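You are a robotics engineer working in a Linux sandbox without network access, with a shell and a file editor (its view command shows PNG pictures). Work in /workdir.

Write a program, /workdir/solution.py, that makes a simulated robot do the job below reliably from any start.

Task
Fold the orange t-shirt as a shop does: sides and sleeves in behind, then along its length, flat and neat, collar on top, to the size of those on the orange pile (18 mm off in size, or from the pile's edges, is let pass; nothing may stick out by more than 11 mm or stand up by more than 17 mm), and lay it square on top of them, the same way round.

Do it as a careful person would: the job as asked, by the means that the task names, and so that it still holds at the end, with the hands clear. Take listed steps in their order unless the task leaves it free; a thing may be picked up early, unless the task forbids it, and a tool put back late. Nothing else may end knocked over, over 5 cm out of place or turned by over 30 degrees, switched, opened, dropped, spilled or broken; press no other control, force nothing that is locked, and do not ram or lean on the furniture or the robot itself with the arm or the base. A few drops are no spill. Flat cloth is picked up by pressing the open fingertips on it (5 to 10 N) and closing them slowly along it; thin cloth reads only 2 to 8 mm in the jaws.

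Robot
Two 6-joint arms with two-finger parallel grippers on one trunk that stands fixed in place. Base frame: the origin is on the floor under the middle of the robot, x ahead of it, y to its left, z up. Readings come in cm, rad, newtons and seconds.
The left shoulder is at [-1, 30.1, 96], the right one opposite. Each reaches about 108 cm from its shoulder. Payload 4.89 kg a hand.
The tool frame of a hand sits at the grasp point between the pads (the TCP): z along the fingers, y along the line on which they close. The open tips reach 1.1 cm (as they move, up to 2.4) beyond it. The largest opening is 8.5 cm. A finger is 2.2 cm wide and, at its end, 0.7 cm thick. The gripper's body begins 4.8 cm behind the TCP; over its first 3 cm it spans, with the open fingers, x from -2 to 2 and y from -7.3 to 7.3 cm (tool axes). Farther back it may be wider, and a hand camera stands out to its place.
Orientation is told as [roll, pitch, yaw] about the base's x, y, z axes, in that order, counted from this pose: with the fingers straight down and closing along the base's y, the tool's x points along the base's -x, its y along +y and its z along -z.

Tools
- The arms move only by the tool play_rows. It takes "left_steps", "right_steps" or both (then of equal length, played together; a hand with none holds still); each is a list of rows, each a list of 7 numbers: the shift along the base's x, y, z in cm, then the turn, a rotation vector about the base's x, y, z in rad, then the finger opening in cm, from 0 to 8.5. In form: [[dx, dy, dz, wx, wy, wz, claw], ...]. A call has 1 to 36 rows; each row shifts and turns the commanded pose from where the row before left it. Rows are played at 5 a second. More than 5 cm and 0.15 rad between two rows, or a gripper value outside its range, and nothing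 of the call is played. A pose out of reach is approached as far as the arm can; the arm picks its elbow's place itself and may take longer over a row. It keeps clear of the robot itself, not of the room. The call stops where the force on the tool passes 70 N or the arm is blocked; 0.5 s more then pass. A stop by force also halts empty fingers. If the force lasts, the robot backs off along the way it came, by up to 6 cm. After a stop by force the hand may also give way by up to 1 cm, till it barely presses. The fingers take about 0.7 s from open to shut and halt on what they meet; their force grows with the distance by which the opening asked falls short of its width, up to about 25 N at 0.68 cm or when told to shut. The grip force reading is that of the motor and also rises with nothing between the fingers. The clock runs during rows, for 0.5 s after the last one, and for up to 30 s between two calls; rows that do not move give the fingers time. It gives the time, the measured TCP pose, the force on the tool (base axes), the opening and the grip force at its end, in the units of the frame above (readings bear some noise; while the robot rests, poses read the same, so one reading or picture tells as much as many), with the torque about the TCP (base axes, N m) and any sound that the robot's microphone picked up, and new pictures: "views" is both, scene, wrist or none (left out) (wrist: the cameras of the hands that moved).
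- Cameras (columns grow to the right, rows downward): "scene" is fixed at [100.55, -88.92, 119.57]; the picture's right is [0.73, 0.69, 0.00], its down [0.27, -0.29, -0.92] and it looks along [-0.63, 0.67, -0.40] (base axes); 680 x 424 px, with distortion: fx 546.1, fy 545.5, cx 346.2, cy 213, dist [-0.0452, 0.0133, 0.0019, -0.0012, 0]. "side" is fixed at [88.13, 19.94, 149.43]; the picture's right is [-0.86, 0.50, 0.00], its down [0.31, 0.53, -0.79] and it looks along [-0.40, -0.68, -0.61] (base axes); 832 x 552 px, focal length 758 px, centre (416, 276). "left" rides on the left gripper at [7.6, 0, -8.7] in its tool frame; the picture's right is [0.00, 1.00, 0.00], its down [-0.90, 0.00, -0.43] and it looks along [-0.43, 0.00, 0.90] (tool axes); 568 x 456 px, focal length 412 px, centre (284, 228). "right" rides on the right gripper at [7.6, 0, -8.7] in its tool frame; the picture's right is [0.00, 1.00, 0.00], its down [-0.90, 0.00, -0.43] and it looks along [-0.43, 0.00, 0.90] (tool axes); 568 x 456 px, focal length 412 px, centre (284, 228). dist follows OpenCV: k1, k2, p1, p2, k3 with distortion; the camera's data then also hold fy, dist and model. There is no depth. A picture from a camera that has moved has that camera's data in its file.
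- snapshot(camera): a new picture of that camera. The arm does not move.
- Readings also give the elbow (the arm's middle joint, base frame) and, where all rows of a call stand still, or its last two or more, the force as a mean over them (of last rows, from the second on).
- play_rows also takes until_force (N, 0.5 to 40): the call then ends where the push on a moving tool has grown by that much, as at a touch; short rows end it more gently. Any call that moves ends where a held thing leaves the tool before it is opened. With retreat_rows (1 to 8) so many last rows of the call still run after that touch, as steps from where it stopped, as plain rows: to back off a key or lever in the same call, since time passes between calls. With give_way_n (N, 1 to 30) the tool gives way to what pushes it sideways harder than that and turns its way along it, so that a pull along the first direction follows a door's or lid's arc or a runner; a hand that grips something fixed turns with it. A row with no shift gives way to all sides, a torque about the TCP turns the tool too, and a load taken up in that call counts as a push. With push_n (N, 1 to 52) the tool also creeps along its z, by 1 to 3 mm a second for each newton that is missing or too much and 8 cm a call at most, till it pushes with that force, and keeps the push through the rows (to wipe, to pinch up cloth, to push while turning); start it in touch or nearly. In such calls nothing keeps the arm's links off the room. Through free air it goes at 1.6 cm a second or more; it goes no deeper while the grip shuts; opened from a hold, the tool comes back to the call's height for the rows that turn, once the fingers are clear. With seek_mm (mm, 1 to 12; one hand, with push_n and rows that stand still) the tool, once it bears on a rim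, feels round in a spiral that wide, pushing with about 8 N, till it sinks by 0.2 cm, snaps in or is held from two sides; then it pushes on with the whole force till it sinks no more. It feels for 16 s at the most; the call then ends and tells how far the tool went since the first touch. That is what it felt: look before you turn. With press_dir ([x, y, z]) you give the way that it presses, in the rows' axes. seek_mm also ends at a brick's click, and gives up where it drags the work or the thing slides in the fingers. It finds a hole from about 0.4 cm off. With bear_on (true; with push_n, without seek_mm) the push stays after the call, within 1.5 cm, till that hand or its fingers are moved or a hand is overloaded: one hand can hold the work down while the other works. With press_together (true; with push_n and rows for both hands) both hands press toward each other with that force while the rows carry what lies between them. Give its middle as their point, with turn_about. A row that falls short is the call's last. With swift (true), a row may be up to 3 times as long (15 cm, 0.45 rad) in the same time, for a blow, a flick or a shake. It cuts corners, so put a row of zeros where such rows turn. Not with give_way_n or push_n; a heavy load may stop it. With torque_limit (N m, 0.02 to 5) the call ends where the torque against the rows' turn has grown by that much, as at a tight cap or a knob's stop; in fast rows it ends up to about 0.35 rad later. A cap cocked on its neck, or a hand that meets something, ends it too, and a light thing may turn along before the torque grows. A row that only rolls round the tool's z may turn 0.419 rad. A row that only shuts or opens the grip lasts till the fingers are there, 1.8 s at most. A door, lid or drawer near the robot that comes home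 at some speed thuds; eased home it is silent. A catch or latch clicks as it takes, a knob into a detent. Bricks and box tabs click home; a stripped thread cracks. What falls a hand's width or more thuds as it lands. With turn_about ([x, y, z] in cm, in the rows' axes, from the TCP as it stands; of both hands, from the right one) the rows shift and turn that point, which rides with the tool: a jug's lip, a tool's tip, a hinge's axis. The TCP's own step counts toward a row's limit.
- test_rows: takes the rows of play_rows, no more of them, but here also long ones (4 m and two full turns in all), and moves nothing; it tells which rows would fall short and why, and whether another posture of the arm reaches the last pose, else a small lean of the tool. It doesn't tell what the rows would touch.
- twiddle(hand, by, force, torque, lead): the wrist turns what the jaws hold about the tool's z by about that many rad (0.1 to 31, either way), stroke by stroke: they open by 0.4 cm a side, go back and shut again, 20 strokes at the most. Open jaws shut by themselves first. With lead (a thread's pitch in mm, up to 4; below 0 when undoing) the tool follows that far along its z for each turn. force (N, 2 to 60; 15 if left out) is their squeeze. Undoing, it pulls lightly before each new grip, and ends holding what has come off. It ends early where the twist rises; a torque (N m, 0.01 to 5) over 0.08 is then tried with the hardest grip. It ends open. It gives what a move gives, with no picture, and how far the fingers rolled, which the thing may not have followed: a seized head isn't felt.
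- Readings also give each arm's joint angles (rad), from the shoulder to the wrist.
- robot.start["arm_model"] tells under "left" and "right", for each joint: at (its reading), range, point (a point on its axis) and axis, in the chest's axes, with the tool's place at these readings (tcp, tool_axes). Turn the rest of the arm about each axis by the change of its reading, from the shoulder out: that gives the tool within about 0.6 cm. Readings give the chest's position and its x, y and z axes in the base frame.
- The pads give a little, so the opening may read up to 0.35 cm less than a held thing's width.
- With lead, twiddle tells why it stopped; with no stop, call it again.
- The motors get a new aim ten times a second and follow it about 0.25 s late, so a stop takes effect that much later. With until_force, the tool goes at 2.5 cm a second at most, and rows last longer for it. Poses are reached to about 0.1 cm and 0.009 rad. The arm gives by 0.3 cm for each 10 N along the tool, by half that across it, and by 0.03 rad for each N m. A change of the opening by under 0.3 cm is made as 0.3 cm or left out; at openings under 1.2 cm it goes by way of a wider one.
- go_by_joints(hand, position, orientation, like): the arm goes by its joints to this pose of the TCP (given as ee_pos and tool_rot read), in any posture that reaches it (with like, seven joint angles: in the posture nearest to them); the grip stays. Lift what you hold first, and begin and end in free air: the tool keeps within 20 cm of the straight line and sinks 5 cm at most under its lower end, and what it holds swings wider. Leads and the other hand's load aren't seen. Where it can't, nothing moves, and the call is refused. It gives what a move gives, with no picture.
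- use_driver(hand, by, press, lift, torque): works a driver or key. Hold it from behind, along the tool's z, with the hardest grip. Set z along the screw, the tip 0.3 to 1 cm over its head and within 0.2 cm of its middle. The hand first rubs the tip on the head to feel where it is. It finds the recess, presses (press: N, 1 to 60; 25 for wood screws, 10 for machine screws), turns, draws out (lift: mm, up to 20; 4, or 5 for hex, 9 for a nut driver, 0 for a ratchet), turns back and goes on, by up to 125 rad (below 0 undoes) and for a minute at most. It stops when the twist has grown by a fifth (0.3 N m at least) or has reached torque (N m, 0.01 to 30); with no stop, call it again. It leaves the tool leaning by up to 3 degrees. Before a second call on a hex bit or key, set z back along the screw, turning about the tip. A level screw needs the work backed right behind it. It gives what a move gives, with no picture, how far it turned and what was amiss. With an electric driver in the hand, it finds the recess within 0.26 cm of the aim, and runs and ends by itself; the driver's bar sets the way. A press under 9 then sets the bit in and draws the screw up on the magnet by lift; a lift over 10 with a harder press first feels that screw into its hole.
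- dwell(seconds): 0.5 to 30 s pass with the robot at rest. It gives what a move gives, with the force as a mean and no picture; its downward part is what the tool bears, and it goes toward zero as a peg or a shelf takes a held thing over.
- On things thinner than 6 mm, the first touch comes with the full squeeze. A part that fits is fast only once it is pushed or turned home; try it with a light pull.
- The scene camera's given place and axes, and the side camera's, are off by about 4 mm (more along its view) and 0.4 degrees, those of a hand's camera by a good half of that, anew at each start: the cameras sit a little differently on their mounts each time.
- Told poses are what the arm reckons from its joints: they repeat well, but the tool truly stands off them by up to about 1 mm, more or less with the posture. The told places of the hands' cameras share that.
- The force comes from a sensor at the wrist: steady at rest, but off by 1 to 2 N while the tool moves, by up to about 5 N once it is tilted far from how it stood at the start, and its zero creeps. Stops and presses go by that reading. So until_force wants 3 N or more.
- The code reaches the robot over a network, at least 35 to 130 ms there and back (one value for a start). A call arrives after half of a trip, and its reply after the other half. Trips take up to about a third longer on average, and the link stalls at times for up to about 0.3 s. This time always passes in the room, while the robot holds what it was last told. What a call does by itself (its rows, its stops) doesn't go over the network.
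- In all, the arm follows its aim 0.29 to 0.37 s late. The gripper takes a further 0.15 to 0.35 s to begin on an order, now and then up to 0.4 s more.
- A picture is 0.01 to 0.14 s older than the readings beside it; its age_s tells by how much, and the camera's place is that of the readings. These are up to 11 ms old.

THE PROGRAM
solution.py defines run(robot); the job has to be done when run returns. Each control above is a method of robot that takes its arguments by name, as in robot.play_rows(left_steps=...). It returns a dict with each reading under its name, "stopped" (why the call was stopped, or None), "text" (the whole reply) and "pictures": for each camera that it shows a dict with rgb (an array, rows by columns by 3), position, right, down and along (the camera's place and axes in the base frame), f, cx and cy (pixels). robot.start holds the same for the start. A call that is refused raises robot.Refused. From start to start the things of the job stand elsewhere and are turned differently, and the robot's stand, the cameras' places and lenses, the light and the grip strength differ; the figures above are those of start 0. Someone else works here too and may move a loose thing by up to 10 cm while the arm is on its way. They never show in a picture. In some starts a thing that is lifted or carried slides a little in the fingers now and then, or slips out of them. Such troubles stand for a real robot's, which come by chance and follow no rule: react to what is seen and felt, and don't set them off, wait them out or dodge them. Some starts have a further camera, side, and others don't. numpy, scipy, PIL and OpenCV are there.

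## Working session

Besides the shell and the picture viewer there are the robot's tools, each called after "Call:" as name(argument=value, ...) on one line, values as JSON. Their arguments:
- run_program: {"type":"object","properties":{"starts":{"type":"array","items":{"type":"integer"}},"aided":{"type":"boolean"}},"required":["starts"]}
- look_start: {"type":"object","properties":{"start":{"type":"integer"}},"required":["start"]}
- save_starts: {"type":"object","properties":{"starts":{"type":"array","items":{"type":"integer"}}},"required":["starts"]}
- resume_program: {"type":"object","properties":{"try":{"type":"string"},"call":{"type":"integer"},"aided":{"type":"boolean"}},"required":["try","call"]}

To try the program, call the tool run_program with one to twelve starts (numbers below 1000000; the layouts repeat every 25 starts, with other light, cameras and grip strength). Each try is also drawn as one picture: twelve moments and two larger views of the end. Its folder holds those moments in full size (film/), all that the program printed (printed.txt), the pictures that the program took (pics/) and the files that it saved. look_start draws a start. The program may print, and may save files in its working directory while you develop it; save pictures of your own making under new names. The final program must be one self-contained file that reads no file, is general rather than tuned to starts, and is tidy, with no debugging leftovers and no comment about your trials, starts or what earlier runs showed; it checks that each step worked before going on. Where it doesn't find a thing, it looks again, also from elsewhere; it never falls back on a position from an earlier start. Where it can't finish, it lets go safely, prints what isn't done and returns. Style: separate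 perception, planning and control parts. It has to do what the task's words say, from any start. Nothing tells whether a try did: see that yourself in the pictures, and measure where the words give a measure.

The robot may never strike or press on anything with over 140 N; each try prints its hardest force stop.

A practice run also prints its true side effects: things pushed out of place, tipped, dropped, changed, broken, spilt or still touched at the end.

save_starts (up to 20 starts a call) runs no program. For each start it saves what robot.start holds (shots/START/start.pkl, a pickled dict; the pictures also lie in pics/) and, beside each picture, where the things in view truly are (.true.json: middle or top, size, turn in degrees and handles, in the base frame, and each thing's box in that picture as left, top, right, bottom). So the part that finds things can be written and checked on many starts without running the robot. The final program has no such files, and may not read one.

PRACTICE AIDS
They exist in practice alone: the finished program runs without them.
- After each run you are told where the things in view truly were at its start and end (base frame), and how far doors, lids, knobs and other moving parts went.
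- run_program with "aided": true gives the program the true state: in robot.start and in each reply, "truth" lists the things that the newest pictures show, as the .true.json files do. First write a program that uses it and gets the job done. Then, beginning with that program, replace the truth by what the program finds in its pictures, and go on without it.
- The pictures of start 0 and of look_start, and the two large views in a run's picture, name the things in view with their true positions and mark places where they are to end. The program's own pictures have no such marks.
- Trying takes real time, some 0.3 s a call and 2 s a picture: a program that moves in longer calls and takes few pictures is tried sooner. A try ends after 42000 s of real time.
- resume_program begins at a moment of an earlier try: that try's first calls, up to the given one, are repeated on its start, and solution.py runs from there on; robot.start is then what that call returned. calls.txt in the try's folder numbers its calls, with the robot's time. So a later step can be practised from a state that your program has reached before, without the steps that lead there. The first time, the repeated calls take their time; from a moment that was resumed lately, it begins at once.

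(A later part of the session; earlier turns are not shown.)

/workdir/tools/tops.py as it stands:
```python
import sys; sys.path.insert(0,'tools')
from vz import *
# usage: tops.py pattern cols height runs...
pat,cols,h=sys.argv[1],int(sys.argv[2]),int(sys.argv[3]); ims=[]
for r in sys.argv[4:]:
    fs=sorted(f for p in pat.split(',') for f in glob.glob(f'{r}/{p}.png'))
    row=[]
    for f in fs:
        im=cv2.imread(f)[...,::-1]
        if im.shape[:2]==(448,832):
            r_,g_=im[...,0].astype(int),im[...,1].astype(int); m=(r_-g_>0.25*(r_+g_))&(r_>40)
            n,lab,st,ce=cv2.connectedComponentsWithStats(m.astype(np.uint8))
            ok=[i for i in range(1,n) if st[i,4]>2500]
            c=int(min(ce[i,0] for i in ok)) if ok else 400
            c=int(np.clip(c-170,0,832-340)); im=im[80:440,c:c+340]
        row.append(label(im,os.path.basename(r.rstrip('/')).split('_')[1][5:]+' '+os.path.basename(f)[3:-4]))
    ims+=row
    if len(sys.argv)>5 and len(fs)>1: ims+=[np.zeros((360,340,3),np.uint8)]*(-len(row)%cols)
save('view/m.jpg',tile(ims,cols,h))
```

```bash
cd /workdir; for s in 155 148 149; do echo "=== $s"; grep -v '^#' runs/036_start$s/log.txt | grep -v '^  truth\|^    \|BOX\|PILE' | cut -c1-200; done
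```

```text
=== 155
  LOOK 1 survey area 298
MOVE string {'left': ([44.9, 13.8], [46.5, 52.1, 75.3])} way [0. 1.] slack 0.0
  LOOK 2 string area 635
MOVE ends {'left': ([46.7, 52.2], [39.8, 40.9, 75.3]), 'right': ([43.2, 13.6], [33.2, 3.3, 75.3])} way [-0.98  0.17] slack 17.8
  LOOK 3 ends area 1029 flat 0.701 creased 0.922 face_up None 
MOVE hem {'left': ([62.0, 41.8], [78.4, 19.1, 75.3]), 'right': ([61.0, 13.6], [64.6, -5.0, 75.3])} way [ 0.87 -0.5 ] slack 3.7
  LOOK 4 hem area 1429 flat 0.852 creased 0.929 face_up False FLAT
MOVE hem {'left': ([80.4, 19.2], [29.1, 17.6, 75.3]), 'right': ([63.8, -4.9], [38.9, -9.4, 75.3])} way [-0.94 -0.34] slack 2.7
  LOOK 5 hem area 1514 flat 0.869 creased 0.941 face_up True FLAT
MOVE crease {'left': ([65.8, 29.5], [54.3, 45.5, 75.3]), 'right': ([26.7, 11.1], [78.7, 10.6, 75.3])} way [0.82 0.57] slack 2.5
  LOOK 6 crease area 1237
  LOCATE [73.   4.5] 126.2 match 0.833
  DEMAND 1.6 {'the outline is wrong': 1.11, 'the hem is crooked': 1.24, 'the right fold is crooked': 0.12, 'the left side is uneven': 1.29}
MOVE side fold {'left': ([33.4, 22.9], [50.7, 35.6, 75.5]), 'right': ([60.9, 0.2], [64.0, 2.5, 75.5])} way [0.81 0.59] slack 0.0
  LOOK 7 side fold area 979
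  LOCATE [72.2  4.1] 124.4 match 0.919
  DEMAND 1.6 {'the outline is wrong': 0.54, 'the hem is crooked': 1.28, 'the right fold is crooked': 0.41, 'the left fold is crooked': 0.78}
MOVE length fold {'left': ([53.1, 46.0], [77.3, 10.7, 76.2]), 'right': ([40.6, 35.5], [62.9, 2.9, 76.2])} way [ 0.56 -0.83] slack 0.0
  LOOK 8 length fold area 547
  DEMAND 1.6 {'the size is wrong': 1.5, 'the shoulders miss the hem': 0.59, 'a side is crooked': 0.79, "the front isn't on top": 0.16}
  RELIEF 1 top 76.41 hump 1.7 known 402 true top 77.9
  DEMAND 1.6 {'it stands up': 1.06}
MOVE stack {'left': ([77.7, 11.5], [56.0, -18.0, 80.3]), 'right': ([60.5, 2.2], [59.3, -37.3, 80.3])} way [0.99 0.17] slack 0.0
MEASURE base
  RELIEF 2 top 80.48 hump 1.6 known 437 true top 82.2
  TRUE corners in pile frame [[11.1, -12.1], [-11.9, -10.0], [-11.7, 10.4], [11.9, 11.3]] neck [3.3 9.3] 78.5 top 82.2
  PEAK [ 9.5  -9.75] 82.1
  PEAK [-7.375  9.75 ] 82.0
MEASURE pressed
  RELIEF 3 top 80.48 hump 0.8 known 442 true top 81.1
  TRUE corners in pile frame [[11.0, -12.5], [-11.9, -10.0], [-11.5, 10.8], [11.9, 11.3]] neck [3.3 9.3] 78.5 top 81.1
MEASURE stroked 2.4
  RELIEF 4 top 80.38 hump 0.7 known 446 true top 81.1
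  TRUE corners in pile frame [[11.0, -12.4], [-11.9, -10.0], [-11.5, 10.8], [11.9, 11.3]] neck [3.3 9.3] 78.5 top 81.1
MEASURE stroked 1.7
  RELIEF 5 top 80.78 hump 3.2 known 448 true top 85.3
  TRUE corners in pile frame [[11.3, -5.2], [-13.6, -3.5], [-7.6, 14.6], [10.7, 13.3]] neck [ 2.9 11.5] 78.6 top 85.3
  PEAK [ 4.25  -2.375] 84.0
  PEAK [2.875 2.875] 82.8
  PEAK [-1.125  6.875] 81.8
MEASURE pressed hard
  RELIEF 6 top 80.68 hump 2.8 known 459 true top 83.8
  TRUE corners in pile frame [[10.8, -6.1], [-13.6, -3.6], [-7.7, 14.7], [10.8, 13.3]] neck [ 3.  11.6] 78.6 top 83.8
PUTDOWN None
=== 148
  LOOK 1 survey area 304
MOVE string {'left': ([59.1, -6.8], [61.2, -18.7, 75.4])} way [ 0. -1.] slack 0.0
  LOOK 2 string area 479
MOVE string {'left': ([59.3, 7.4], [61.2, -18.7, 75.4])} way [ 0. -1.] slack 0.0
  LOOK 3 string area 644
MOVE ends {'left': ([58.0, 21.1], [46.2, 27.3, 75.4]), 'right': ([62.5, -23.1], [46.2, -16.7, 75.4])} way [-1.  0.] slack 12.0
  LOOK 4 ends area 763 flat 0.617 creased 0.788 face_up None 
MOVE string {'left': ([45.8, 30.7], [61.2, -18.7, 75.4])} way [ 0. -1.] slack 0.0
  LOOK 5 string area 679
MOVE ends {'left': ([60.0, 25.7], [46.2, 30.7, 75.4]), 'right': ([63.0, -25.4], [46.2, -20.0, 75.4])} way [-1.  0.] slack 5.3
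  LOOK 6 ends area 1136 flat 0.752 creased 0.957 face_up None 
MOVE cuffs {'left': ([75.3, 18.5], [46.2, 23.7, 75.4]), 'right': ([46.2, -21.2], [46.2, -25.1, 75.4])} way [-1.  0.] slack 1.7
  LOOK 7 cuffs area 1315 flat 0.769 creased 0.951 face_up None 
MOVE hem {'left': ([78.0, 14.8], [94.0, 16.7, 75.4]), 'right': ([77.8, -16.4], [83.5, -12.1, 75.4])} way [ 0.94 -0.34] slack 0.8
  LOOK 8 hem area 1688 flat 0.909 creased 0.922 face_up True FLAT
MOVE crease {'left': ([45.9, 7.6], [69.8, 42.4, 75.4]), 'right': ([85.9, -7.3], [87.7, 4.2, 75.4])} way [0.91 0.42] slack 2.5
  LOOK 9 crease area 1346
  LOCATE [80.6 -0.7] 115.5 match 0.917
  DEMAND 1.6 {'the outline is wrong': 0.55, 'the hem is crooked': 0.42, 'the right fold is crooked': 0.74, 'the left side is uneven': 0.35}
MOVE side fold {'left': ([44.0, 21.7], [67.6, 32.9, 75.6]), 'right': ([67.1, -5.0], [73.8, -1.9, 75.6])} way [0.9  0.43] slack 0.0
  LOOK 10 side fold area 988
  LOCATE [80.8 -0.8] 115.9 match 0.94
  DEMAND 1.6 {'the outline is wrong': 0.4, 'the hem is crooked': 0.38, 'the right fold is crooked': 0.6, 'the left fold is crooked': 0.24}
MOVE length fold {'left': ([69.2, 42.4], [87.0, 5.7, 76.3]), 'right': ([54.2, 34.5], [71.5, -1.2, 76.3])} way [ 0.44 -0.9 ] slack 0.0
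  LOOK 11 length fold area 437
  DEMAND 1.6 {'the size is wrong': 0.5, 'the shoulders miss the hem': 0.38, 'a side is crooked': 0.15, "the front isn't on top": 0.21}
  RELIEF 1 top 76.26 hump 1.7 known 374 true top 77.9
  DEMAND 1.6 {'it stands up': 1.06}
MOVE stack {'left': ([86.9, 6.5], [68.8, -35.2, 80.3]), 'right': ([71.1, -1.0], [74.6, -51.7, 80.3])} way [0.94 0.33] slack 0.0
MEASURE base
  RELIEF 2 top 80.64 hump 0.9 known 396 true top 81.6
  TRUE corners in pile frame [[9.6, -12.7], [-10.9, -12.4], [-11.0, 9.7], [10.3, 9.4]] neck [ 0.3 10.4] 78.8 top 81.6
  PEAK [-9.    8.25] 81.5
  PEAK [ 8.625 -6.375] 81.3
MEASURE pressed
  RELIEF 3 top 80.54 hump 0.6 known 403 true top 81.2
  TRUE corners in pile frame [[9.7, -12.4], [-10.9, -12.4], [-11.1, 10.0], [10.4, 9.2]] neck [ 0.5 10.3] 78.7 top 81.2
MEASURE stroked 2.4
  RELIEF 4 top 80.54 hump 0.7 known 402 true top 81.2
  TRUE corners in pile frame [[9.7, -12.4], [-10.9, -12.4], [-11.1, 10.0], [10.5, 9.3]] neck [ 0.4 10.3] 78.7 top 81.2
MEASURE stroked 1.7
  RELIEF 5 top 81.04 hump 2.7 known 424 true top 83.8
  TRUE corners in pile frame [[8.2, -6.8], [-12.1, -1.9], [-8.0, 15.2], [10.2, 13.2]] neck [-0.9 12.4] 74.2 top 83.8
  PEAK [-7.875  5.625] 83.8
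  PEAK [-1.75   8.125] 82.6
  PEAK [-4.125  2.25 ] 82.4
MEASURE pressed hard
  RELIEF 6 top 80.74 hump 2.6 known 430 true top 83.3
  TRUE corners in pile frame [[8.3, -6.9], [-12.7, -1.6], [-8.0, 15.2], [10.2, 13.2]] neck [-0.9 12.4] 74.2 top 83.3
PUTDOWN None
=== 149
  LOOK 1 survey area 298
MOVE string {'left': ([45.7, 17.8], [48.5, 1.6, 75.4])} way [ 0. -1.] slack 0.0
  LOOK 2 string area 454
MOVE string {'left': ([43.7, 28.8], [48.5, 1.6, 75.4])} way [ 0. -1.] slack 0.0
  LOOK 3 string area 603
MOVE string {'left': ([55.3, 31.2], [48.5, 1.6, 75.4])} way [ 0. -1.] slack 0.0
  LOOK 4 string area 525
MOVE ends {'left': ([54.8, 36.9], [39.4, 47.8, 75.4]), 'right': ([49.0, -2.2], [32.6, 9.4, 75.4])} way [-0.98  0.17] slack 17.0
  LOOK 5 ends area 602 flat 0.534 creased 0.706 face_up None 
MOVE string {'left': ([29.8, 7.9], [48.5, 1.6, 75.4])} way [ 0. -1.] slack 0.0
  LOOK 6 string area 642
MOVE ends {'left': ([59.5, 44.1], [39.8, 49.9, 75.4]), 'right': ([48.0, 1.8], [32.2, 7.3, 75.4])} way [-0.98  0.17] slack 12.7
  LOOK 7 ends area 927 flat 0.637 creased 0.853 face_up None 
MOVE hem {'left': ([37.3, 52.6], [78.3, 23.3, 75.4]), 'right': ([60.5, 33.7], [63.7, -2.1, 75.4])} way [ 0.87 -0.5 ] slack 2.2
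  LOOK 8 hem area 1486 flat 0.901 creased 0.935 face_up True FLAT
MOVE crease {'left': ([32.4, 19.4], [54.7, 44.8, 75.4]), 'right': ([67.6, 0.2], [77.3, 12.4, 75.4])} way [0.82 0.57] slack 2.5
  LOOK 9 crease area 1323
  LOCATE [71.8  5. ] 126.1 match 0.963
  DEMAND 1.6 {'the outline is wrong': 0.24, 'the hem is crooked': 0.32, 'the right fold is crooked': 0.85, 'the left side is uneven': 0.08}
MOVE side fold {'left': ([34.4, 19.0], [53.2, 32.7, 75.6]), 'right': ([58.9, -2.9], [66.5, 2.7, 75.6])} way [0.81 0.59] slack 0.0
  LOOK 10 side fold area 958
  LOCATE [71.3  4.5] 124.9 match 0.953
  DEMAND 1.6 {'the outline is wrong': 0.31, 'the hem is crooked': 0.54, 'the right fold is crooked': 0.62, 'the left fold is crooked': 0.45}
MOVE length fold {'left': ([53.9, 44.4], [76.5, 12.1, 76.3]), 'right': ([40.1, 34.5], [62.4, 2.6, 76.3])} way [ 0.57 -0.82] slack 0.0
  LOOK 11 length fold area 496
  DEMAND 1.6 {'the size is wrong': 0.5, 'the shoulders miss the hem': 0.82, 'a side is crooked': 0.09, "the front isn't on top": 0.19}
  RELIEF 1 top 75.96 hump 2.2 known 384 true top 78.3
  DEMAND 1.6 {'it stands up': 1.37}
MOVE stack {'left': ([76.4, 12.8], [54.4, -14.5, 80.3]), 'right': ([61.9, 2.5], [52.0, -32.1, 80.3])} way [ 0.99 -0.14] slack 0.0
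MEASURE base
  RELIEF 2 top 80.19 hump 1.9 known 393 true top 82.4
  TRUE corners in pile frame [[-11.0, -11.3], [-10.7, 9.8], [11.3, 9.9], [10.6, -11.9]] neck [-0.7 10.5] 78.4 top 82.4
  PEAK [-8.875 -8.75 ] 82.2
  PEAK [-7.75   8.875] 81.4
MEASURE pressed
  RELIEF 3 top 80.19 hump 1.2 known 395 true top 81.5
  TRUE corners in pile frame [[-10.9, -11.6], [-11.0, 10.2], [11.2, 9.9], [10.6, -11.9]] neck [-0.6 10.5] 78.4 top 81.5
MEASURE stroked 2.4
  RELIEF 4 top 80.19 hump 1.2 known 391 true top 81.5
  TRUE corners in pile frame [[-10.9, -11.6], [-11.0, 10.2], [11.3, 10.0], [10.6, -11.9]] neck [-0.6 10.5] 78.4 top 81.5
MEASURE stroked 1.7
  RELIEF 5 top 80.69 hump 2.5 known 372 true top 83.6
  TRUE corners in pile frame [[-11.8, -6.0], [-8.3, 14.0], [9.8, 13.7], [9.5, -7.9]] neck [-0.5 13. ] 75.2 top 83.6
  PEAK [-8.5   -2.625] 83.2
  PEAK [-7.375  2.25 ] 82.8
  PEAK [ 8.375 -5.25 ] 82.1
MEASURE pressed hard
  RELIEF 6 top 80.49 hump 1.2 known 378 true top 81.9
  TRUE corners in pile frame [[-12.1, -6.6], [-8.3, 14.1], [10.1, 13.3], [9.6, -8.3]] neck [-0.6 13. ] 75.2 top 81.9
PUTDOWN None
```

```bash
cd /workdir && for s in 150 162 156; do echo "=== $s"; grep -v '^#' runs/036_start$s/log.txt | grep -v '^  truth\|^    \|BOX\|PILE' | cut -c1-180; done; python3 tools/tops.py 'relief*' 3 288 runs/036_start155 runs/036_start148 runs/036_start149
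```

```text
=== 150
  LOOK 1 survey area 297
MOVE string {'right': ([65.8, -36.9], [68.0, 6.7, 75.3])} way [0. 1.] slack 0.0
  LOOK 2 string area 555
MOVE ends {'left': ([68.1, 6.9], [90.5, 4.3, 75.3]), 'right': ([64.1, -30.5], [90.5, -32.8, 75.3])} way [1. 0.] slack 18.8
  LOOK 3 ends area 915 flat 0.604 creased 0.813 face_up None 
MOVE side {'left': ([63.0, -17.0], [103.4, -0.8, 75.3]), 'right': ([90.6, -36.9], [97.6, -33.8, 75.3])} way [ 0.98 -0.17] slack 0.5
  LOOK 4 side area 1622 flat 0.933 creased 0.94 face_up False FLAT
MOVE hem {'left': ([79.5, 13.5], [50.5, 3.0, 75.3]), 'right': ([104.4, -1.2], [50.5, -25.5, 75.3])} way [-1.  0.] slack 3.1
PUTDOWN a pinch caught nothing
  LOOK 5 hem area 1627 flat 0.937 creased 0.941 face_up False FLAT
MOVE hem {'left': ([79.1, 14.0], [50.5, 2.9, 75.3]), 'right': ([103.7, -1.0], [50.5, -25.4, 75.3])} way [-1.  0.] slack 3.2
PUTDOWN a pinch caught nothing
  LOOK 6 hem area 1609 flat 0.94 creased 0.949 face_up False FLAT
MOVE string {'right': ([98.8, -34.3], [68.0, 6.7, 75.3])} way [0. 1.] slack 0.0
  LOOK 7 string area 660
MOVE ends {'left': ([69.5, 10.9], [90.5, 11.7, 75.3]), 'right': ([69.1, -41.6], [90.5, -40.3, 75.3])} way [1. 0.] slack 4.0
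  LOOK 8 ends area 1250 flat 0.77 creased 0.933 face_up None 
MOVE cuffs {'left': ([94.1, 13.1], [90.5, 8.0, 75.3]), 'right': ([60.5, -25.3], [90.5, -42.5, 75.3])} way [1. 0.] slack 0.5
  LOOK 9 cuffs area 1325 flat 0.753 creased 0.928 face_up None 
MOVE hem {'left': ([58.7, -2.4], [87.6, 14.4, 75.3]), 'right': ([57.5, -34.4], [103.4, -12.9, 75.3])} way [0.87 0.5 ] slack 0.5
  LOOK 10 hem area 1700 flat 0.924 creased 0.929 face_up True FLAT
MOVE crease {'left': ([89.9, 11.0], [96.9, -4.2, 75.3]), 'right': ([52.5, -9.2], [79.1, -42.3, 75.3])} way [ 0.91 -0.42] slack 2.5
  LOOK 11 crease area 1385
  LOCATE [90.8  1.4] -115.9 match 0.893
  DEMAND 1.6 {'the outline is wrong': 0.72, 'the hem is crooked': 0.12, 'the right side is uneven': 0.39, 'the left fold is crooked': 0.19}
MOVE side fold {'left': ([75.6, 6.4], [85.8, 1.4, 75.5]), 'right': ([53.8, -21.1], [77.6, -32.7, 75.5])} way [ 0.9  -0.44] slack 0.0
  LOOK 12 side fold area 974
  LOCATE [90.4  1.6] -115.2 match 0.929
  DEMAND 1.6 {'the outline is wrong': 0.47, 'the hem is crooked': 0.49, 'the right fold is crooked': 0.57, 'the left fold is crooked': 0.49}
MOVE length fold {'left': ([64.0, -35.0], [81.4, 2.0, 76.2]), 'right': ([78.4, -41.9], [95.9, -4.8, 76.2])} way [0.43 0.9 ] slack 0.0
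PUTDOWN None
  LOOK 13 length fold area 969
MOVE cuffs {'left': ([83.2, 3.9], [90.5, 5.7, 75.3]), 'right': ([75.5, -41.9], [90.5, -40.2, 75.3])} way [1. 0.] slack 4.6
  LOOK 14 cuffs area 843 flat 0.609 creased 0.842 face_up None 
MOVE hem {'left': ([68.3, -20.5], [87.8, 14.1, 75.3]), 'right': ([91.3, -41.8], [103.2, -12.6, 75.3])} way [0.87 0.5 ] slack 0.7
  LOOK 15 hem area 1398 flat 0.837 creased 0.894 face_up True 
MOVE side {'left': ([87.0, 14.9], [88.0, 1.7, 75.3]), 'right': ([60.1, 0.4], [103.0, -24.3, 75.3])} way [0.87 0.5 ] slack 2.8
PUTDOWN a pinch caught nothing
  LOOK 16 side area 1391 flat 0.832 creased 0.889 face_up True 
MOVE side {'left': ([86.9, 14.9], [88.1, 1.5, 75.3]), 'right': ([60.6, 0.4], [102.9, -24.0, 75.3])} way [0.87 0.5 ] slack 3.3
  LOOK 17 side area 1415 flat 0.835 creased 0.946 face_up False 
MOVE cuffs {'left': ([92.9, 3.7], [53.0, 10.0, 75.3]), 'right': ([51.8, -23.0], [53.0, -38.5, 75.3])} way [-1.  0.] slack 2.0
  LOOK 18 cuffs area 1347 flat 0.775 creased 0.946 face_up None 
MOVE hem {'left': ([86.0, 0.3], [81.5, 10.4, 75.3]), 'right': ([85.3, -30.1], [104.5, -8.9, 75.3])} way [0.64 0.77] slack 1.5
  LOOK 19 hem area 1591 flat 0.913 creased 0.943 face_up False FLAT
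MOVE hem {'left': ([81.6, 21.1], [50.5, 3.3, 75.3]), 'right': ([104.0, 1.6], [50.5, -25.8, 75.3])} way [-1.  0.] slack 2.4
PUTDOWN a pinch caught nothing
  LOOK 20 hem area 1560 flat 0.911 creased 0.945 face_up False FLAT
MOVE hem {'left': ([81.9, 21.2], [50.5, 3.4, 75.3]), 'right': ([103.5, 0.8], [50.5, -25.9, 75.3])} way [-1.  0.] slack 2.3
PUTDOWN a pinch caught nothing
  LOOK 21 hem area 1564 flat 0.911 creased 0.945 face_up False FLAT
MOVE string {'right': ([69.6, -27.2], [68.0, 6.7, 75.3])} way [0. 1.] slack 0.0
  LOOK 22 string area 601
MOVE ends {'left': ([69.4, 10.0], [90.5, 7.5, 75.3]), 'right': ([63.3, -33.5], [90.5, -36.0, 75.3])} way [1. 0.] slack 12.5
  LOOK 23 ends area 843 flat 0.607 creased 0.816 face_up None 
MOVE hem {'left': ([67.8, -19.8], [93.0, 11.7, 75.3]), 'right': ([92.6, -34.6], [98.0, -16.2, 75.3])} way [0.98 0.17] slack 3.1
  LOOK 24 hem area 1502 flat 0.888 creased 0.919 face_up True FLAT
MOVE crease {'left': ([94.4, 8.1], [97.8, -3.2, 75.3]), 'right': ([55.1, 2.0], [78.2, -37.3, 75.3])} way [ 0.87 -0.5 ] slack 2.5
  LOOK 25 crease area 1216
  LOCATE [91.3  2.4] -120.8 match 0.871
  DEMAND 1.6 {'the outline is wrong': 0.86, 'the hem is crooked': 1.32, 'the right side is uneven': 1.8, 'the left fold is crooked': 0.38}
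PUTDOWN None
=== 162
  LOOK 1 survey area 305
MOVE string {'left': ([87.9, 21.3], [70.5, 13.5, 75.4])} way [ 0. -1.] slack 0.0
  LOOK 2 string area 470
MOVE ends {'left': ([66.4, 55.4], [91.6, 58.1, 75.4]), 'right': ([70.7, 13.4], [84.4, 16.9, 75.4])} way [ 0.98 -0.17] slack 14.2
  LOOK 3 ends area 649 flat 0.56 creased 0.685 face_up None 
MOVE string {'left': ([92.8, 60.3], [70.5, 13.5, 75.4])} way [ 0. -1.] slack 0.0
  LOOK 4 string area 593
MOVE ends {'left': ([77.8, 55.2], [92.0, 60.2, 75.4]), 'right': ([70.5, 9.1], [84.0, 14.8, 75.4])} way [ 0.98 -0.17] slack 9.8
  LOOK 5 ends area 1031 flat 0.686 creased 0.904 face_up None 
MOVE hem {'left': ([63.8, 29.3], [98.9, 26.5, 75.4]), 'right': ([84.1, 11.9], [82.1, 6.5, 75.4])} way [ 0.77 -0.64] slack 5.3
  LOOK 6 hem area 1566 flat 0.905 creased 0.932 face_up True FLAT
MOVE crease {'left': ([55.0, 31.2], [80.3, 48.1, 75.4]), 'right': ([84.6, 8.7], [95.7, 14.9, 75.4])} way [0.91 0.42] slack 2.5
  LOOK 7 crease area 1241
  LOCATE [87.1  7.7] 115.1 match 0.918
  DEMAND 1.6 {'the outline is wrong': 0.54, 'the hem is crooked': 0.7, 'the right fold is crooked': 1.21, 'the left side is uneven': 1.69}
PUTDOWN None
  LOOK 8 crease area 1246
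MOVE side {'left': ([50.9, 28.1], [80.5, 61.1, 75.4]), 'right': ([77.3, 5.1], [50.5, 43.8, 75.4])} way [-0.5   0.87] slack 0.5
  LOOK 9 side area 1552 flat 0.896 creased 0.929 face_up False 
MOVE cuffs {'left': ([78.6, 61.3], [96.3, 54.3, 75.4]), 'right': ([86.1, 12.8], [79.7, 8.7, 75.4])} way [ 0.94 -0.34] slack 1.9
  LOOK 10 cuffs area 1380 flat 0.782 creased 0.937 face_up None 
MOVE hem {'left': ([61.0, 56.1], [100.1, 28.0, 75.4]), 'right': ([51.5, 27.2], [80.9, 5.0, 75.4])} way [ 0.77 -0.64] slack 1.6
  LOOK 11 hem area 1649 flat 0.923 creased 0.948 face_up True FLAT
MOVE crease {'left': ([55.1, 37.4], [80.9, 53.9, 75.4]), 'right': ([84.4, 7.7], [95.1, 15.1, 75.4])} way [0.94 0.34] slack 2.5
PUTDOWN None
=== 156
  LOOK 1 survey area 299
MOVE string {'left': ([66.6, 12.4], [70.2, -6.1, 75.4])} way [ 0. -1.] slack 0.0
  LOOK 2 string area 559
MOVE ends {'left': ([68.8, 27.4], [93.4, 35.7, 75.4]), 'right': ([70.9, -9.2], [87.1, 0.1, 75.4])} way [ 0.98 -0.17] slack 19.8
  LOOK 3 ends area 597 flat 0.52 creased 0.694 face_up None 
MOVE string {'left': ([93.6, 36.7], [70.2, -6.1, 75.4])} way [ 0. -1.] slack 0.0
  LOOK 4 string area 636
MOVE ends {'left': ([68.9, 37.9], [94.5, 41.9, 75.4]), 'right': ([73.6, -11.1], [86.0, -6.1, 75.4])} way [ 0.98 -0.17] slack 7.3
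  LOOK 5 ends area 1135 flat 0.744 creased 0.937 face_up None 
MOVE cuffs {'left': ([63.7, 32.3], [87.8, 38.9, 75.4]), 'right': ([84.4, -4.9], [87.8, -3.1, 75.4])} way [1. 0.] slack 8.5
  LOOK 6 cuffs area 1334 flat 0.783 creased 0.915 face_up True 
MOVE hem {'left': ([56.0, 33.7], [78.9, 49.8, 75.4]), 'right': ([57.1, 1.8], [51.6, 34.0, 75.4])} way [-0.5   0.87] slack 0.5
  LOOK 7 hem area 1615 flat 0.916 creased 0.937 face_up True FLAT
MOVE crease {'left': ([73.9, 47.0], [62.2, 30.9, 75.4]), 'right': ([89.6, 9.2], [48.3, -7.1, 75.4])} way [-0.94  0.34] slack 2.5
PUTDOWN None
  LOOK 8 crease area 1628
MOVE crease {'left': ([73.9, 48.0], [64.9, 31.6, 75.4]), 'right': ([89.8, 8.7], [50.6, -7.8, 75.4])} way [-0.94  0.34] slack 2.5
PUTDOWN None
```

View /workdir/view/m.jpg

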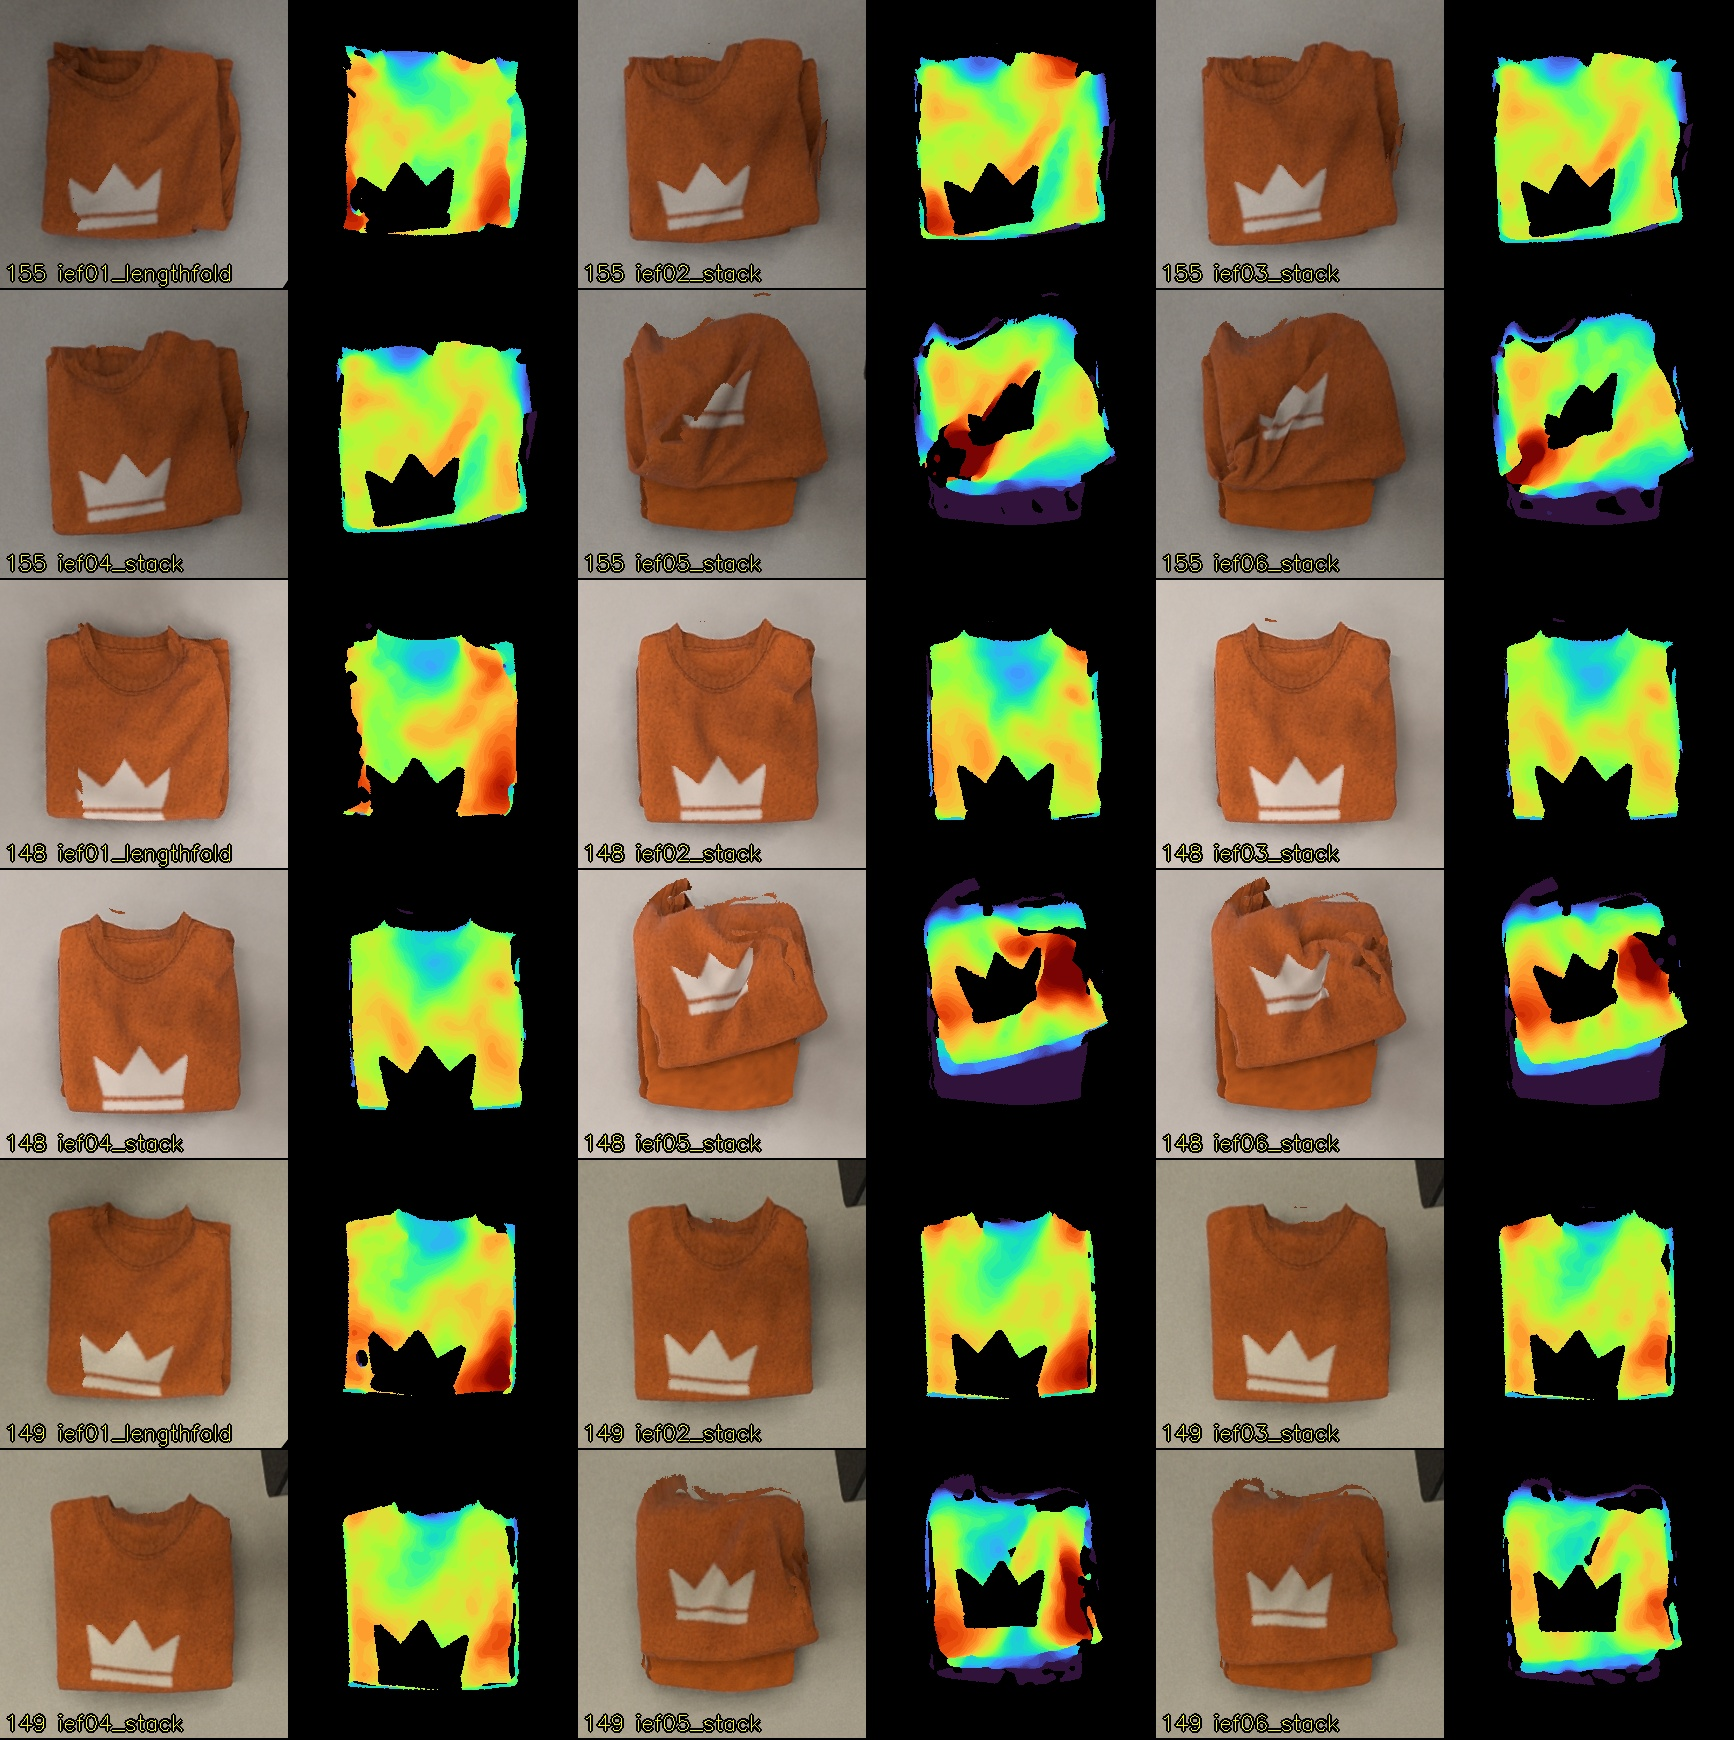

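```bash
cd /workdir && grep -A7 'MOVE crease' runs/036_start156/log.txt | cut -c1-250; echo; grep -A7 'MOVE crease' runs/036_start162/log.txt | cut -c1-250;  echo; grep -B7 -m2 'PUTDOWN' runs/036_start150/log.txt | cut -c1-250; grep -A7 'MOVE length' runs/036_start150/log.txt | cut -c1-250
```

```text
MOVE crease {'left': ([73.9, 47.0], [62.2, 30.9, 75.4]), 'right': ([89.6, 9.2], [48.3, -7.1, 75.4])} way [-0.94  0.34] slack 2.5
#111 [1476s] t=252.9 n=19   L[73.8,47.0,80.1] [0.0,0.0,-1.17] F[0.4,-0.4,0.4] o3.6 g0.0 R[88.9,8.8,80.3] [-0.35,-0.05,1.97] F[0.0,0.4,-0.1] o3.6 g0.1
#112 [1485s] t=255.1 n=7 {'until_force': 6.0}  L[73.8,47.1,76.6] [0.0,0.0,-1.17] F[0.3,0.1,1.1] o3.6 g0.2 R[88.9,8.8,77.2] [-0.35,-0.05,1.97] F[-0.6,-0.2,4.1] o3.65 g0.1
#113 [1497s] t=256.4 n=3 {'push_n': 6.0}  L[73.8,47.1,76.5] [0.0,0.0,-1.17] F[-0.7,-0.5,6.1] o3.65 g0.7 R[88.9,8.8,77.1] [-0.35,-0.05,1.97] F[-1.4,-0.4,5.3] o3.65 g0.5
#114 [1592s] t=267.6 n=4   L[73.9,47.1,76.7] [0.01,0.0,-1.17] F[0.1,-0.8,4.9] o0.43 g5.2 R[88.9,8.7,77.0] [-0.35,-0.05,1.97] F[-0.4,0.8,0.0] o0.0 g17.6
PUTDOWN None
#115 [1607s] t=269.2 n=4   R[88.9,8.7,77.5] [-0.35,-0.05,1.97] F[0.4,0.3,-0.3] o4.96 g0.2
#116 [1628s] t=271.4 n=7   R[88.8,8.7,86.5] [-0.34,-0.06,1.97] F[-0.1,0.7,-0.5] o4.96 g0.0
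--
MOVE crease {'left': ([73.9, 48.0], [64.9, 31.6, 75.4]), 'right': ([89.8, 8.7], [50.6, -7.8, 75.4])} way [-0.94  0.34] slack 2.5
#125 [1674s] t=288.7 n=19   L[74.0,47.9,80.1] [-0.0,0.0,-1.2] F[-0.2,-0.9,0.8] o3.6 g0.1 R[89.0,8.3,80.5] [-0.35,-0.06,1.96] F[0.0,0.4,-0.3] o3.6 g0.0
#126 [1685s] t=290.9 n=7 {'until_force': 6.0}  L[74.0,47.9,76.6] [-0.0,0.0,-1.2] F[0.0,-0.2,1.0] o3.6 g0.2 R[89.1,8.2,77.2] [-0.35,-0.06,1.96] F[-0.8,0.4,2.7] o3.6 g0.3
#127 [1700s] t=292.3 n=3 {'push_n': 6.0}  L[74.0,47.9,76.5] [-0.0,0.0,-1.2] F[-0.4,-0.1,6.5] o3.6 g0.4 R[89.0,8.2,77.1] [-0.35,-0.06,1.96] F[-1.2,0.3,4.9] o3.65 g0.2
#128 [1838s] t=303.4 n=4   L[74.0,48.0,76.7] [0.0,0.0,-1.2] F[-0.4,-0.2,5.0] o0.52 g3.0 R[89.1,8.3,77.0] [-0.35,-0.06,1.96] F[-0.1,0.7,-0.6] o0.0 g15.8
PUTDOWN None
#129 [1856s] t=305.0 n=4   R[89.0,8.3,77.5] [-0.35,-0.06,1.96] F[-0.5,0.3,-0.9] o4.99 g0.1
#130 [1876s] t=307.3 n=7   R[89.0,8.3,86.6] [-0.34,-0.06,1.96] F[-0.2,0.6,-0.8] o5.05 g0.1

MOVE crease {'left': ([55.0, 31.2], [80.3, 48.1, 75.4]), 'right': ([84.6, 8.7], [95.7, 14.9, 75.4])} way [0.91 0.42] slack 2.5
#109 [1289s] t=230.3 n=22   L[55.1,31.2,80.1] [0.0,-0.0,-0.65] F[-0.4,-0.9,1.6] o3.6 g0.1 R[84.3,8.6,80.2] [-0.14,0.05,2.49] F[0.5,0.3,-0.5] o3.64 g0.1
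#110 [1303s] t=232.6 n=7 {'until_force': 6.0} stopped in row 7 (right hand): the force on the tool changed by as much as was asked; the commanded pose now lies on the row's line, as far along as the tool got L[55.0,31.1,76.8] [0.0,-0.0,-0.65] F[-0.1,
#111 [1316s] t=234.0 n=3 {'push_n': 6.0}  L[55.1,31.2,76.6] [0.0,-0.0,-0.65] F[-0.6,-0.6,1.6] o3.6 g0.0 R[84.3,8.7,77.2] [-0.14,0.05,2.49] F[0.2,0.2,5.0] o3.67 g0.4
#112 [1331s] t=235.4 n=3 {'push_n': 6.0}  L[55.0,31.2,76.6] [0.0,-0.0,-0.65] F[-0.7,-0.4,5.2] o3.64 g0.2 R[84.3,8.7,77.2] [-0.14,0.05,2.49] F[0.2,-0.2,5.4] o3.67 g0.4
#113 [1451s] t=246.7 n=4   L[55.1,31.2,76.7] [-0.0,-0.01,-0.65] F[-0.1,-0.2,3.9] o0.48 g4.0 R[84.4,8.7,77.2] [-0.14,0.05,2.49] F[1.1,0.4,1.9] o0.27 g5.8
#114 [1484s] t=250.9 n=17   L[43.9,31.1,115.3] [0.0,0.0,-1.14] F[-0.6,-0.3,0.0] o0.44 g2.7 R[59.4,-2.1,115.3] [-0.01,-0.01,2.0] F[1.4,0.3,-1.5] o0.24 g4.8
#115 [1496s] t=252.3 n=3 {'until_force': 3.5}  L[43.4,32.3,115.3] [0.0,0.0,-1.14] F[-0.5,-1.1,0.9] o0.44 g2.7 R[60.0,-3.2,115.3] [-0.0,-0.01,2.01] F[0.3,0.5,-0.9] o0.24 g4.6
--
MOVE crease {'left': ([55.1, 37.4], [80.9, 53.9, 75.4]), 'right': ([84.4, 7.7], [95.1, 15.1, 75.4])} way [0.94 0.34] slack 2.5
#188 [2382s] t=402.7 n=21   L[55.0,37.3,80.0] [-0.0,0.0,-0.79] F[-0.7,-1.0,1.5] o3.64 g0.0 R[84.2,7.6,80.1] [-0.15,0.03,2.34] F[1.1,-0.2,-0.7] o3.55 g0.1
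#189 [2392s] t=405.1 n=7 {'until_force': 6.0} stopped in row 7 (right hand): the force on the tool changed by as much as was asked; the commanded pose now lies on the row's line, as far along as the tool got L[55.0,37.3,76.6] [-0.0,-0.0,-0.79] F[-0.5
#190 [2400s] t=406.4 n=3 {'push_n': 6.0}  L[55.0,37.3,76.6] [-0.0,-0.0,-0.79] F[-0.5,-0.6,3.9] o3.64 g0.0 R[84.2,7.6,76.9] [-0.15,0.03,2.34] F[0.5,0.0,4.8] o3.55 g0.8
#191 [2460s] t=413.4 n=4   L[55.1,37.3,76.7] [0.0,-0.0,-0.79] F[0.1,-0.5,4.5] o0.48 g3.6 R[84.1,7.5,76.8] [-0.14,0.03,2.34] F[0.4,0.0,0.1] o0.0 g23.3
PUTDOWN None
#192 [2482s] t=416.0 n=4   R[84.1,7.6,76.8] [-0.14,0.03,2.34] F[1.1,0.3,0.5] o5.03 g0.0
#193 [2502s] t=418.2 n=7   R[84.1,7.5,85.7] [-0.15,0.03,2.34] F[1.0,0.3,-1.3] o5.03 g0.2

  truth 4 side {'own_corners': [[79.5, 15.9, 74.2], [105.8, 0.4, 75.3], [99.2, -35.1, 76.2], [55.1, -13.0, 74.9]], 'neck': [73.6, -33.3, 74.2], 'top_z': 77.2, 'lies_open': 0.87, 'corners': [[54.0, -12.4, 75.1], [99.2, -35.1, 77.0], [106.4, -0.2, 75.2
  LOOK 4 side area 1622 flat 0.933 creased 0.94 face_up False FLAT
MOVE hem {'left': ([79.5, 13.5], [50.5, 3.0, 75.3]), 'right': ([104.4, -1.2], [50.5, -25.5, 75.3])} way [-1.  0.] slack 3.1
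#65 [834s] t=152.2 n=25   L[80.4,14.9,80.1] [0.0,-0.0,-0.54] F[-0.4,0.1,0.0] o3.28 g0.1 R[103.1,-0.6,80.0] [-0.89,0.53,2.35] F[-0.1,0.1,0.6] o3.28 g0.2
#66 [848s] t=154.5 n=7 {'until_force': 6.0} stopped in row 7 (right hand): the force on the tool changed by as much as was asked; the commanded pose now lies on the row's line, as far along as the tool got L[80.4,14.9,77.1] [0.0,-0.0,-0.54] F[-0.6,0.
#67 [860s] t=156.0 n=3 {'push_n': 6.0}  L[80.4,14.9,76.6] [-0.0,-0.0,-0.54] F[-1.1,0.7,4.7] o3.28 g0.3 R[103.3,-0.6,77.3] [-0.9,0.53,2.35] F[-1.0,-0.4,3.6] o3.28 g0.1
#68 [876s] t=157.6 n=4   L[79.7,13.6,76.7] [-0.0,-0.01,-0.54] F[0.1,0.9,3.7] o0.15 g42.2 R[102.9,-1.7,76.4] [-0.9,0.53,2.35] F[-0.3,0.5,0.6] o0.0 g33.2
PUTDOWN a pinch caught nothing
--
  truth 5 hem {'own_corners': [[79.2, 15.6, 74.3], [105.1, 0.7, 75.2], [99.1, -35.2, 76.1], [55.5, -12.6, 74.9]], 'neck': [73.4, -33.1, 74.2], 'top_z': 77.2, 'lies_open': 0.88, 'corners': [[54.4, -12.1, 75.1], [99.1, -35.2, 77.0], [105.8, 0.2, 74.8],
  LOOK 5 hem area 1627 flat 0.937 creased 0.941 face_up False FLAT
MOVE hem {'left': ([79.1, 14.0], [50.5, 2.9, 75.3]), 'right': ([103.7, -1.0], [50.5, -25.4, 75.3])} way [-1.  0.] slack 3.2
#79 [962s] t=184.1 n=25   L[79.2,13.9,79.9] [0.0,-0.0,-1.24] F[-0.4,-0.2,0.2] o4.64 g0.0 R[102.6,-0.3,80.2] [-0.78,0.51,2.44] F[-1.0,-0.1,0.5] o3.28 g0.2
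#80 [972s] t=186.5 n=7 {'until_force': 6.0} stopped in row 7 (right hand): the force on the tool changed by as much as was asked; the commanded pose now lies on the row's line, as far along as the tool got L[79.2,13.9,76.7] [0.0,-0.0,-1.24] F[-0.8,0.
#81 [980s] t=187.9 n=3 {'push_n': 6.0}  L[79.2,13.9,76.4] [0.01,-0.0,-1.24] F[-2.0,1.1,5.8] o4.64 g1.2 R[102.6,-0.3,77.3] [-0.77,0.51,2.44] F[-0.9,-0.5,3.6] o3.28 g0.0
#82 [1000s] t=190.3 n=4   L[79.2,13.9,76.7] [0.0,-0.0,-1.24] F[0.3,-0.4,5.2] o0.35 g41.9 R[102.2,-1.5,76.5] [-0.78,0.5,2.44] F[-0.5,0.7,0.5] o0.0 g34.1
PUTDOWN a pinch caught nothing
MOVE length fold {'left': ([64.0, -35.0], [81.4, 2.0, 76.2]), 'right': ([78.4, -41.9], [95.9, -4.8, 76.2])} way [0.43 0.9 ] slack 0.0
#179 [2144s] t=415.4 n=24   L[62.4,-36.5,80.4] [-0.08,-0.32,-0.43] F[-0.3,0.5,0.7] o4.29 g0.0 R[78.0,-44.0,80.4] [-0.0,-0.18,2.7] F[-0.6,0.3,0.1] o4.29 g0.0
#180 [2154s] t=417.6 n=7 {'until_force': 6.0}  L[62.4,-36.5,77.0] [-0.08,-0.32,-0.43] F[-0.1,-0.2,3.6] o4.31 g0.0 R[78.0,-44.0,77.0] [-0.0,-0.18,2.7] F[-1.2,0.5,-0.1] o4.29 g0.1
#181 [2165s] t=419.0 n=3 {'push_n': 6.0}  L[62.5,-36.5,77.0] [-0.08,-0.32,-0.43] F[-0.9,0.0,5.3] o4.31 g0.2 R[77.9,-43.9,76.6] [-0.01,-0.18,2.7] F[-0.2,0.8,7.3] o4.31 g1.3
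#182 [2181s] t=420.6 n=4   L[63.2,-34.8,77.0] [-0.07,-0.32,-0.43] F[-0.7,-0.4,2.2] o0.0 g26.5 R[78.7,-42.3,76.8] [-0.0,-0.18,2.7] F[-1.2,-0.9,6.9] o0.33 g42.1
PUTDOWN None
#183 [2210s] t=423.4 n=4   L[63.2,-34.9,77.0] [-0.08,-0.32,-0.43] F[-0.2,0.1,0.6] o4.95 g0.0
#184 [2240s] t=425.8 n=8   L[63.4,-34.7,86.0] [-0.14,-0.26,-0.42] F[-0.2,0.3,-0.3] o4.95 g0.1
```

```bash
cd /workdir && python3 tools/tops.py 'top0[3-9]*,top1[0-3]*' 6 310 runs/036_start150 runs/036_start162 runs/036_start156
```

```text
(no output)
```

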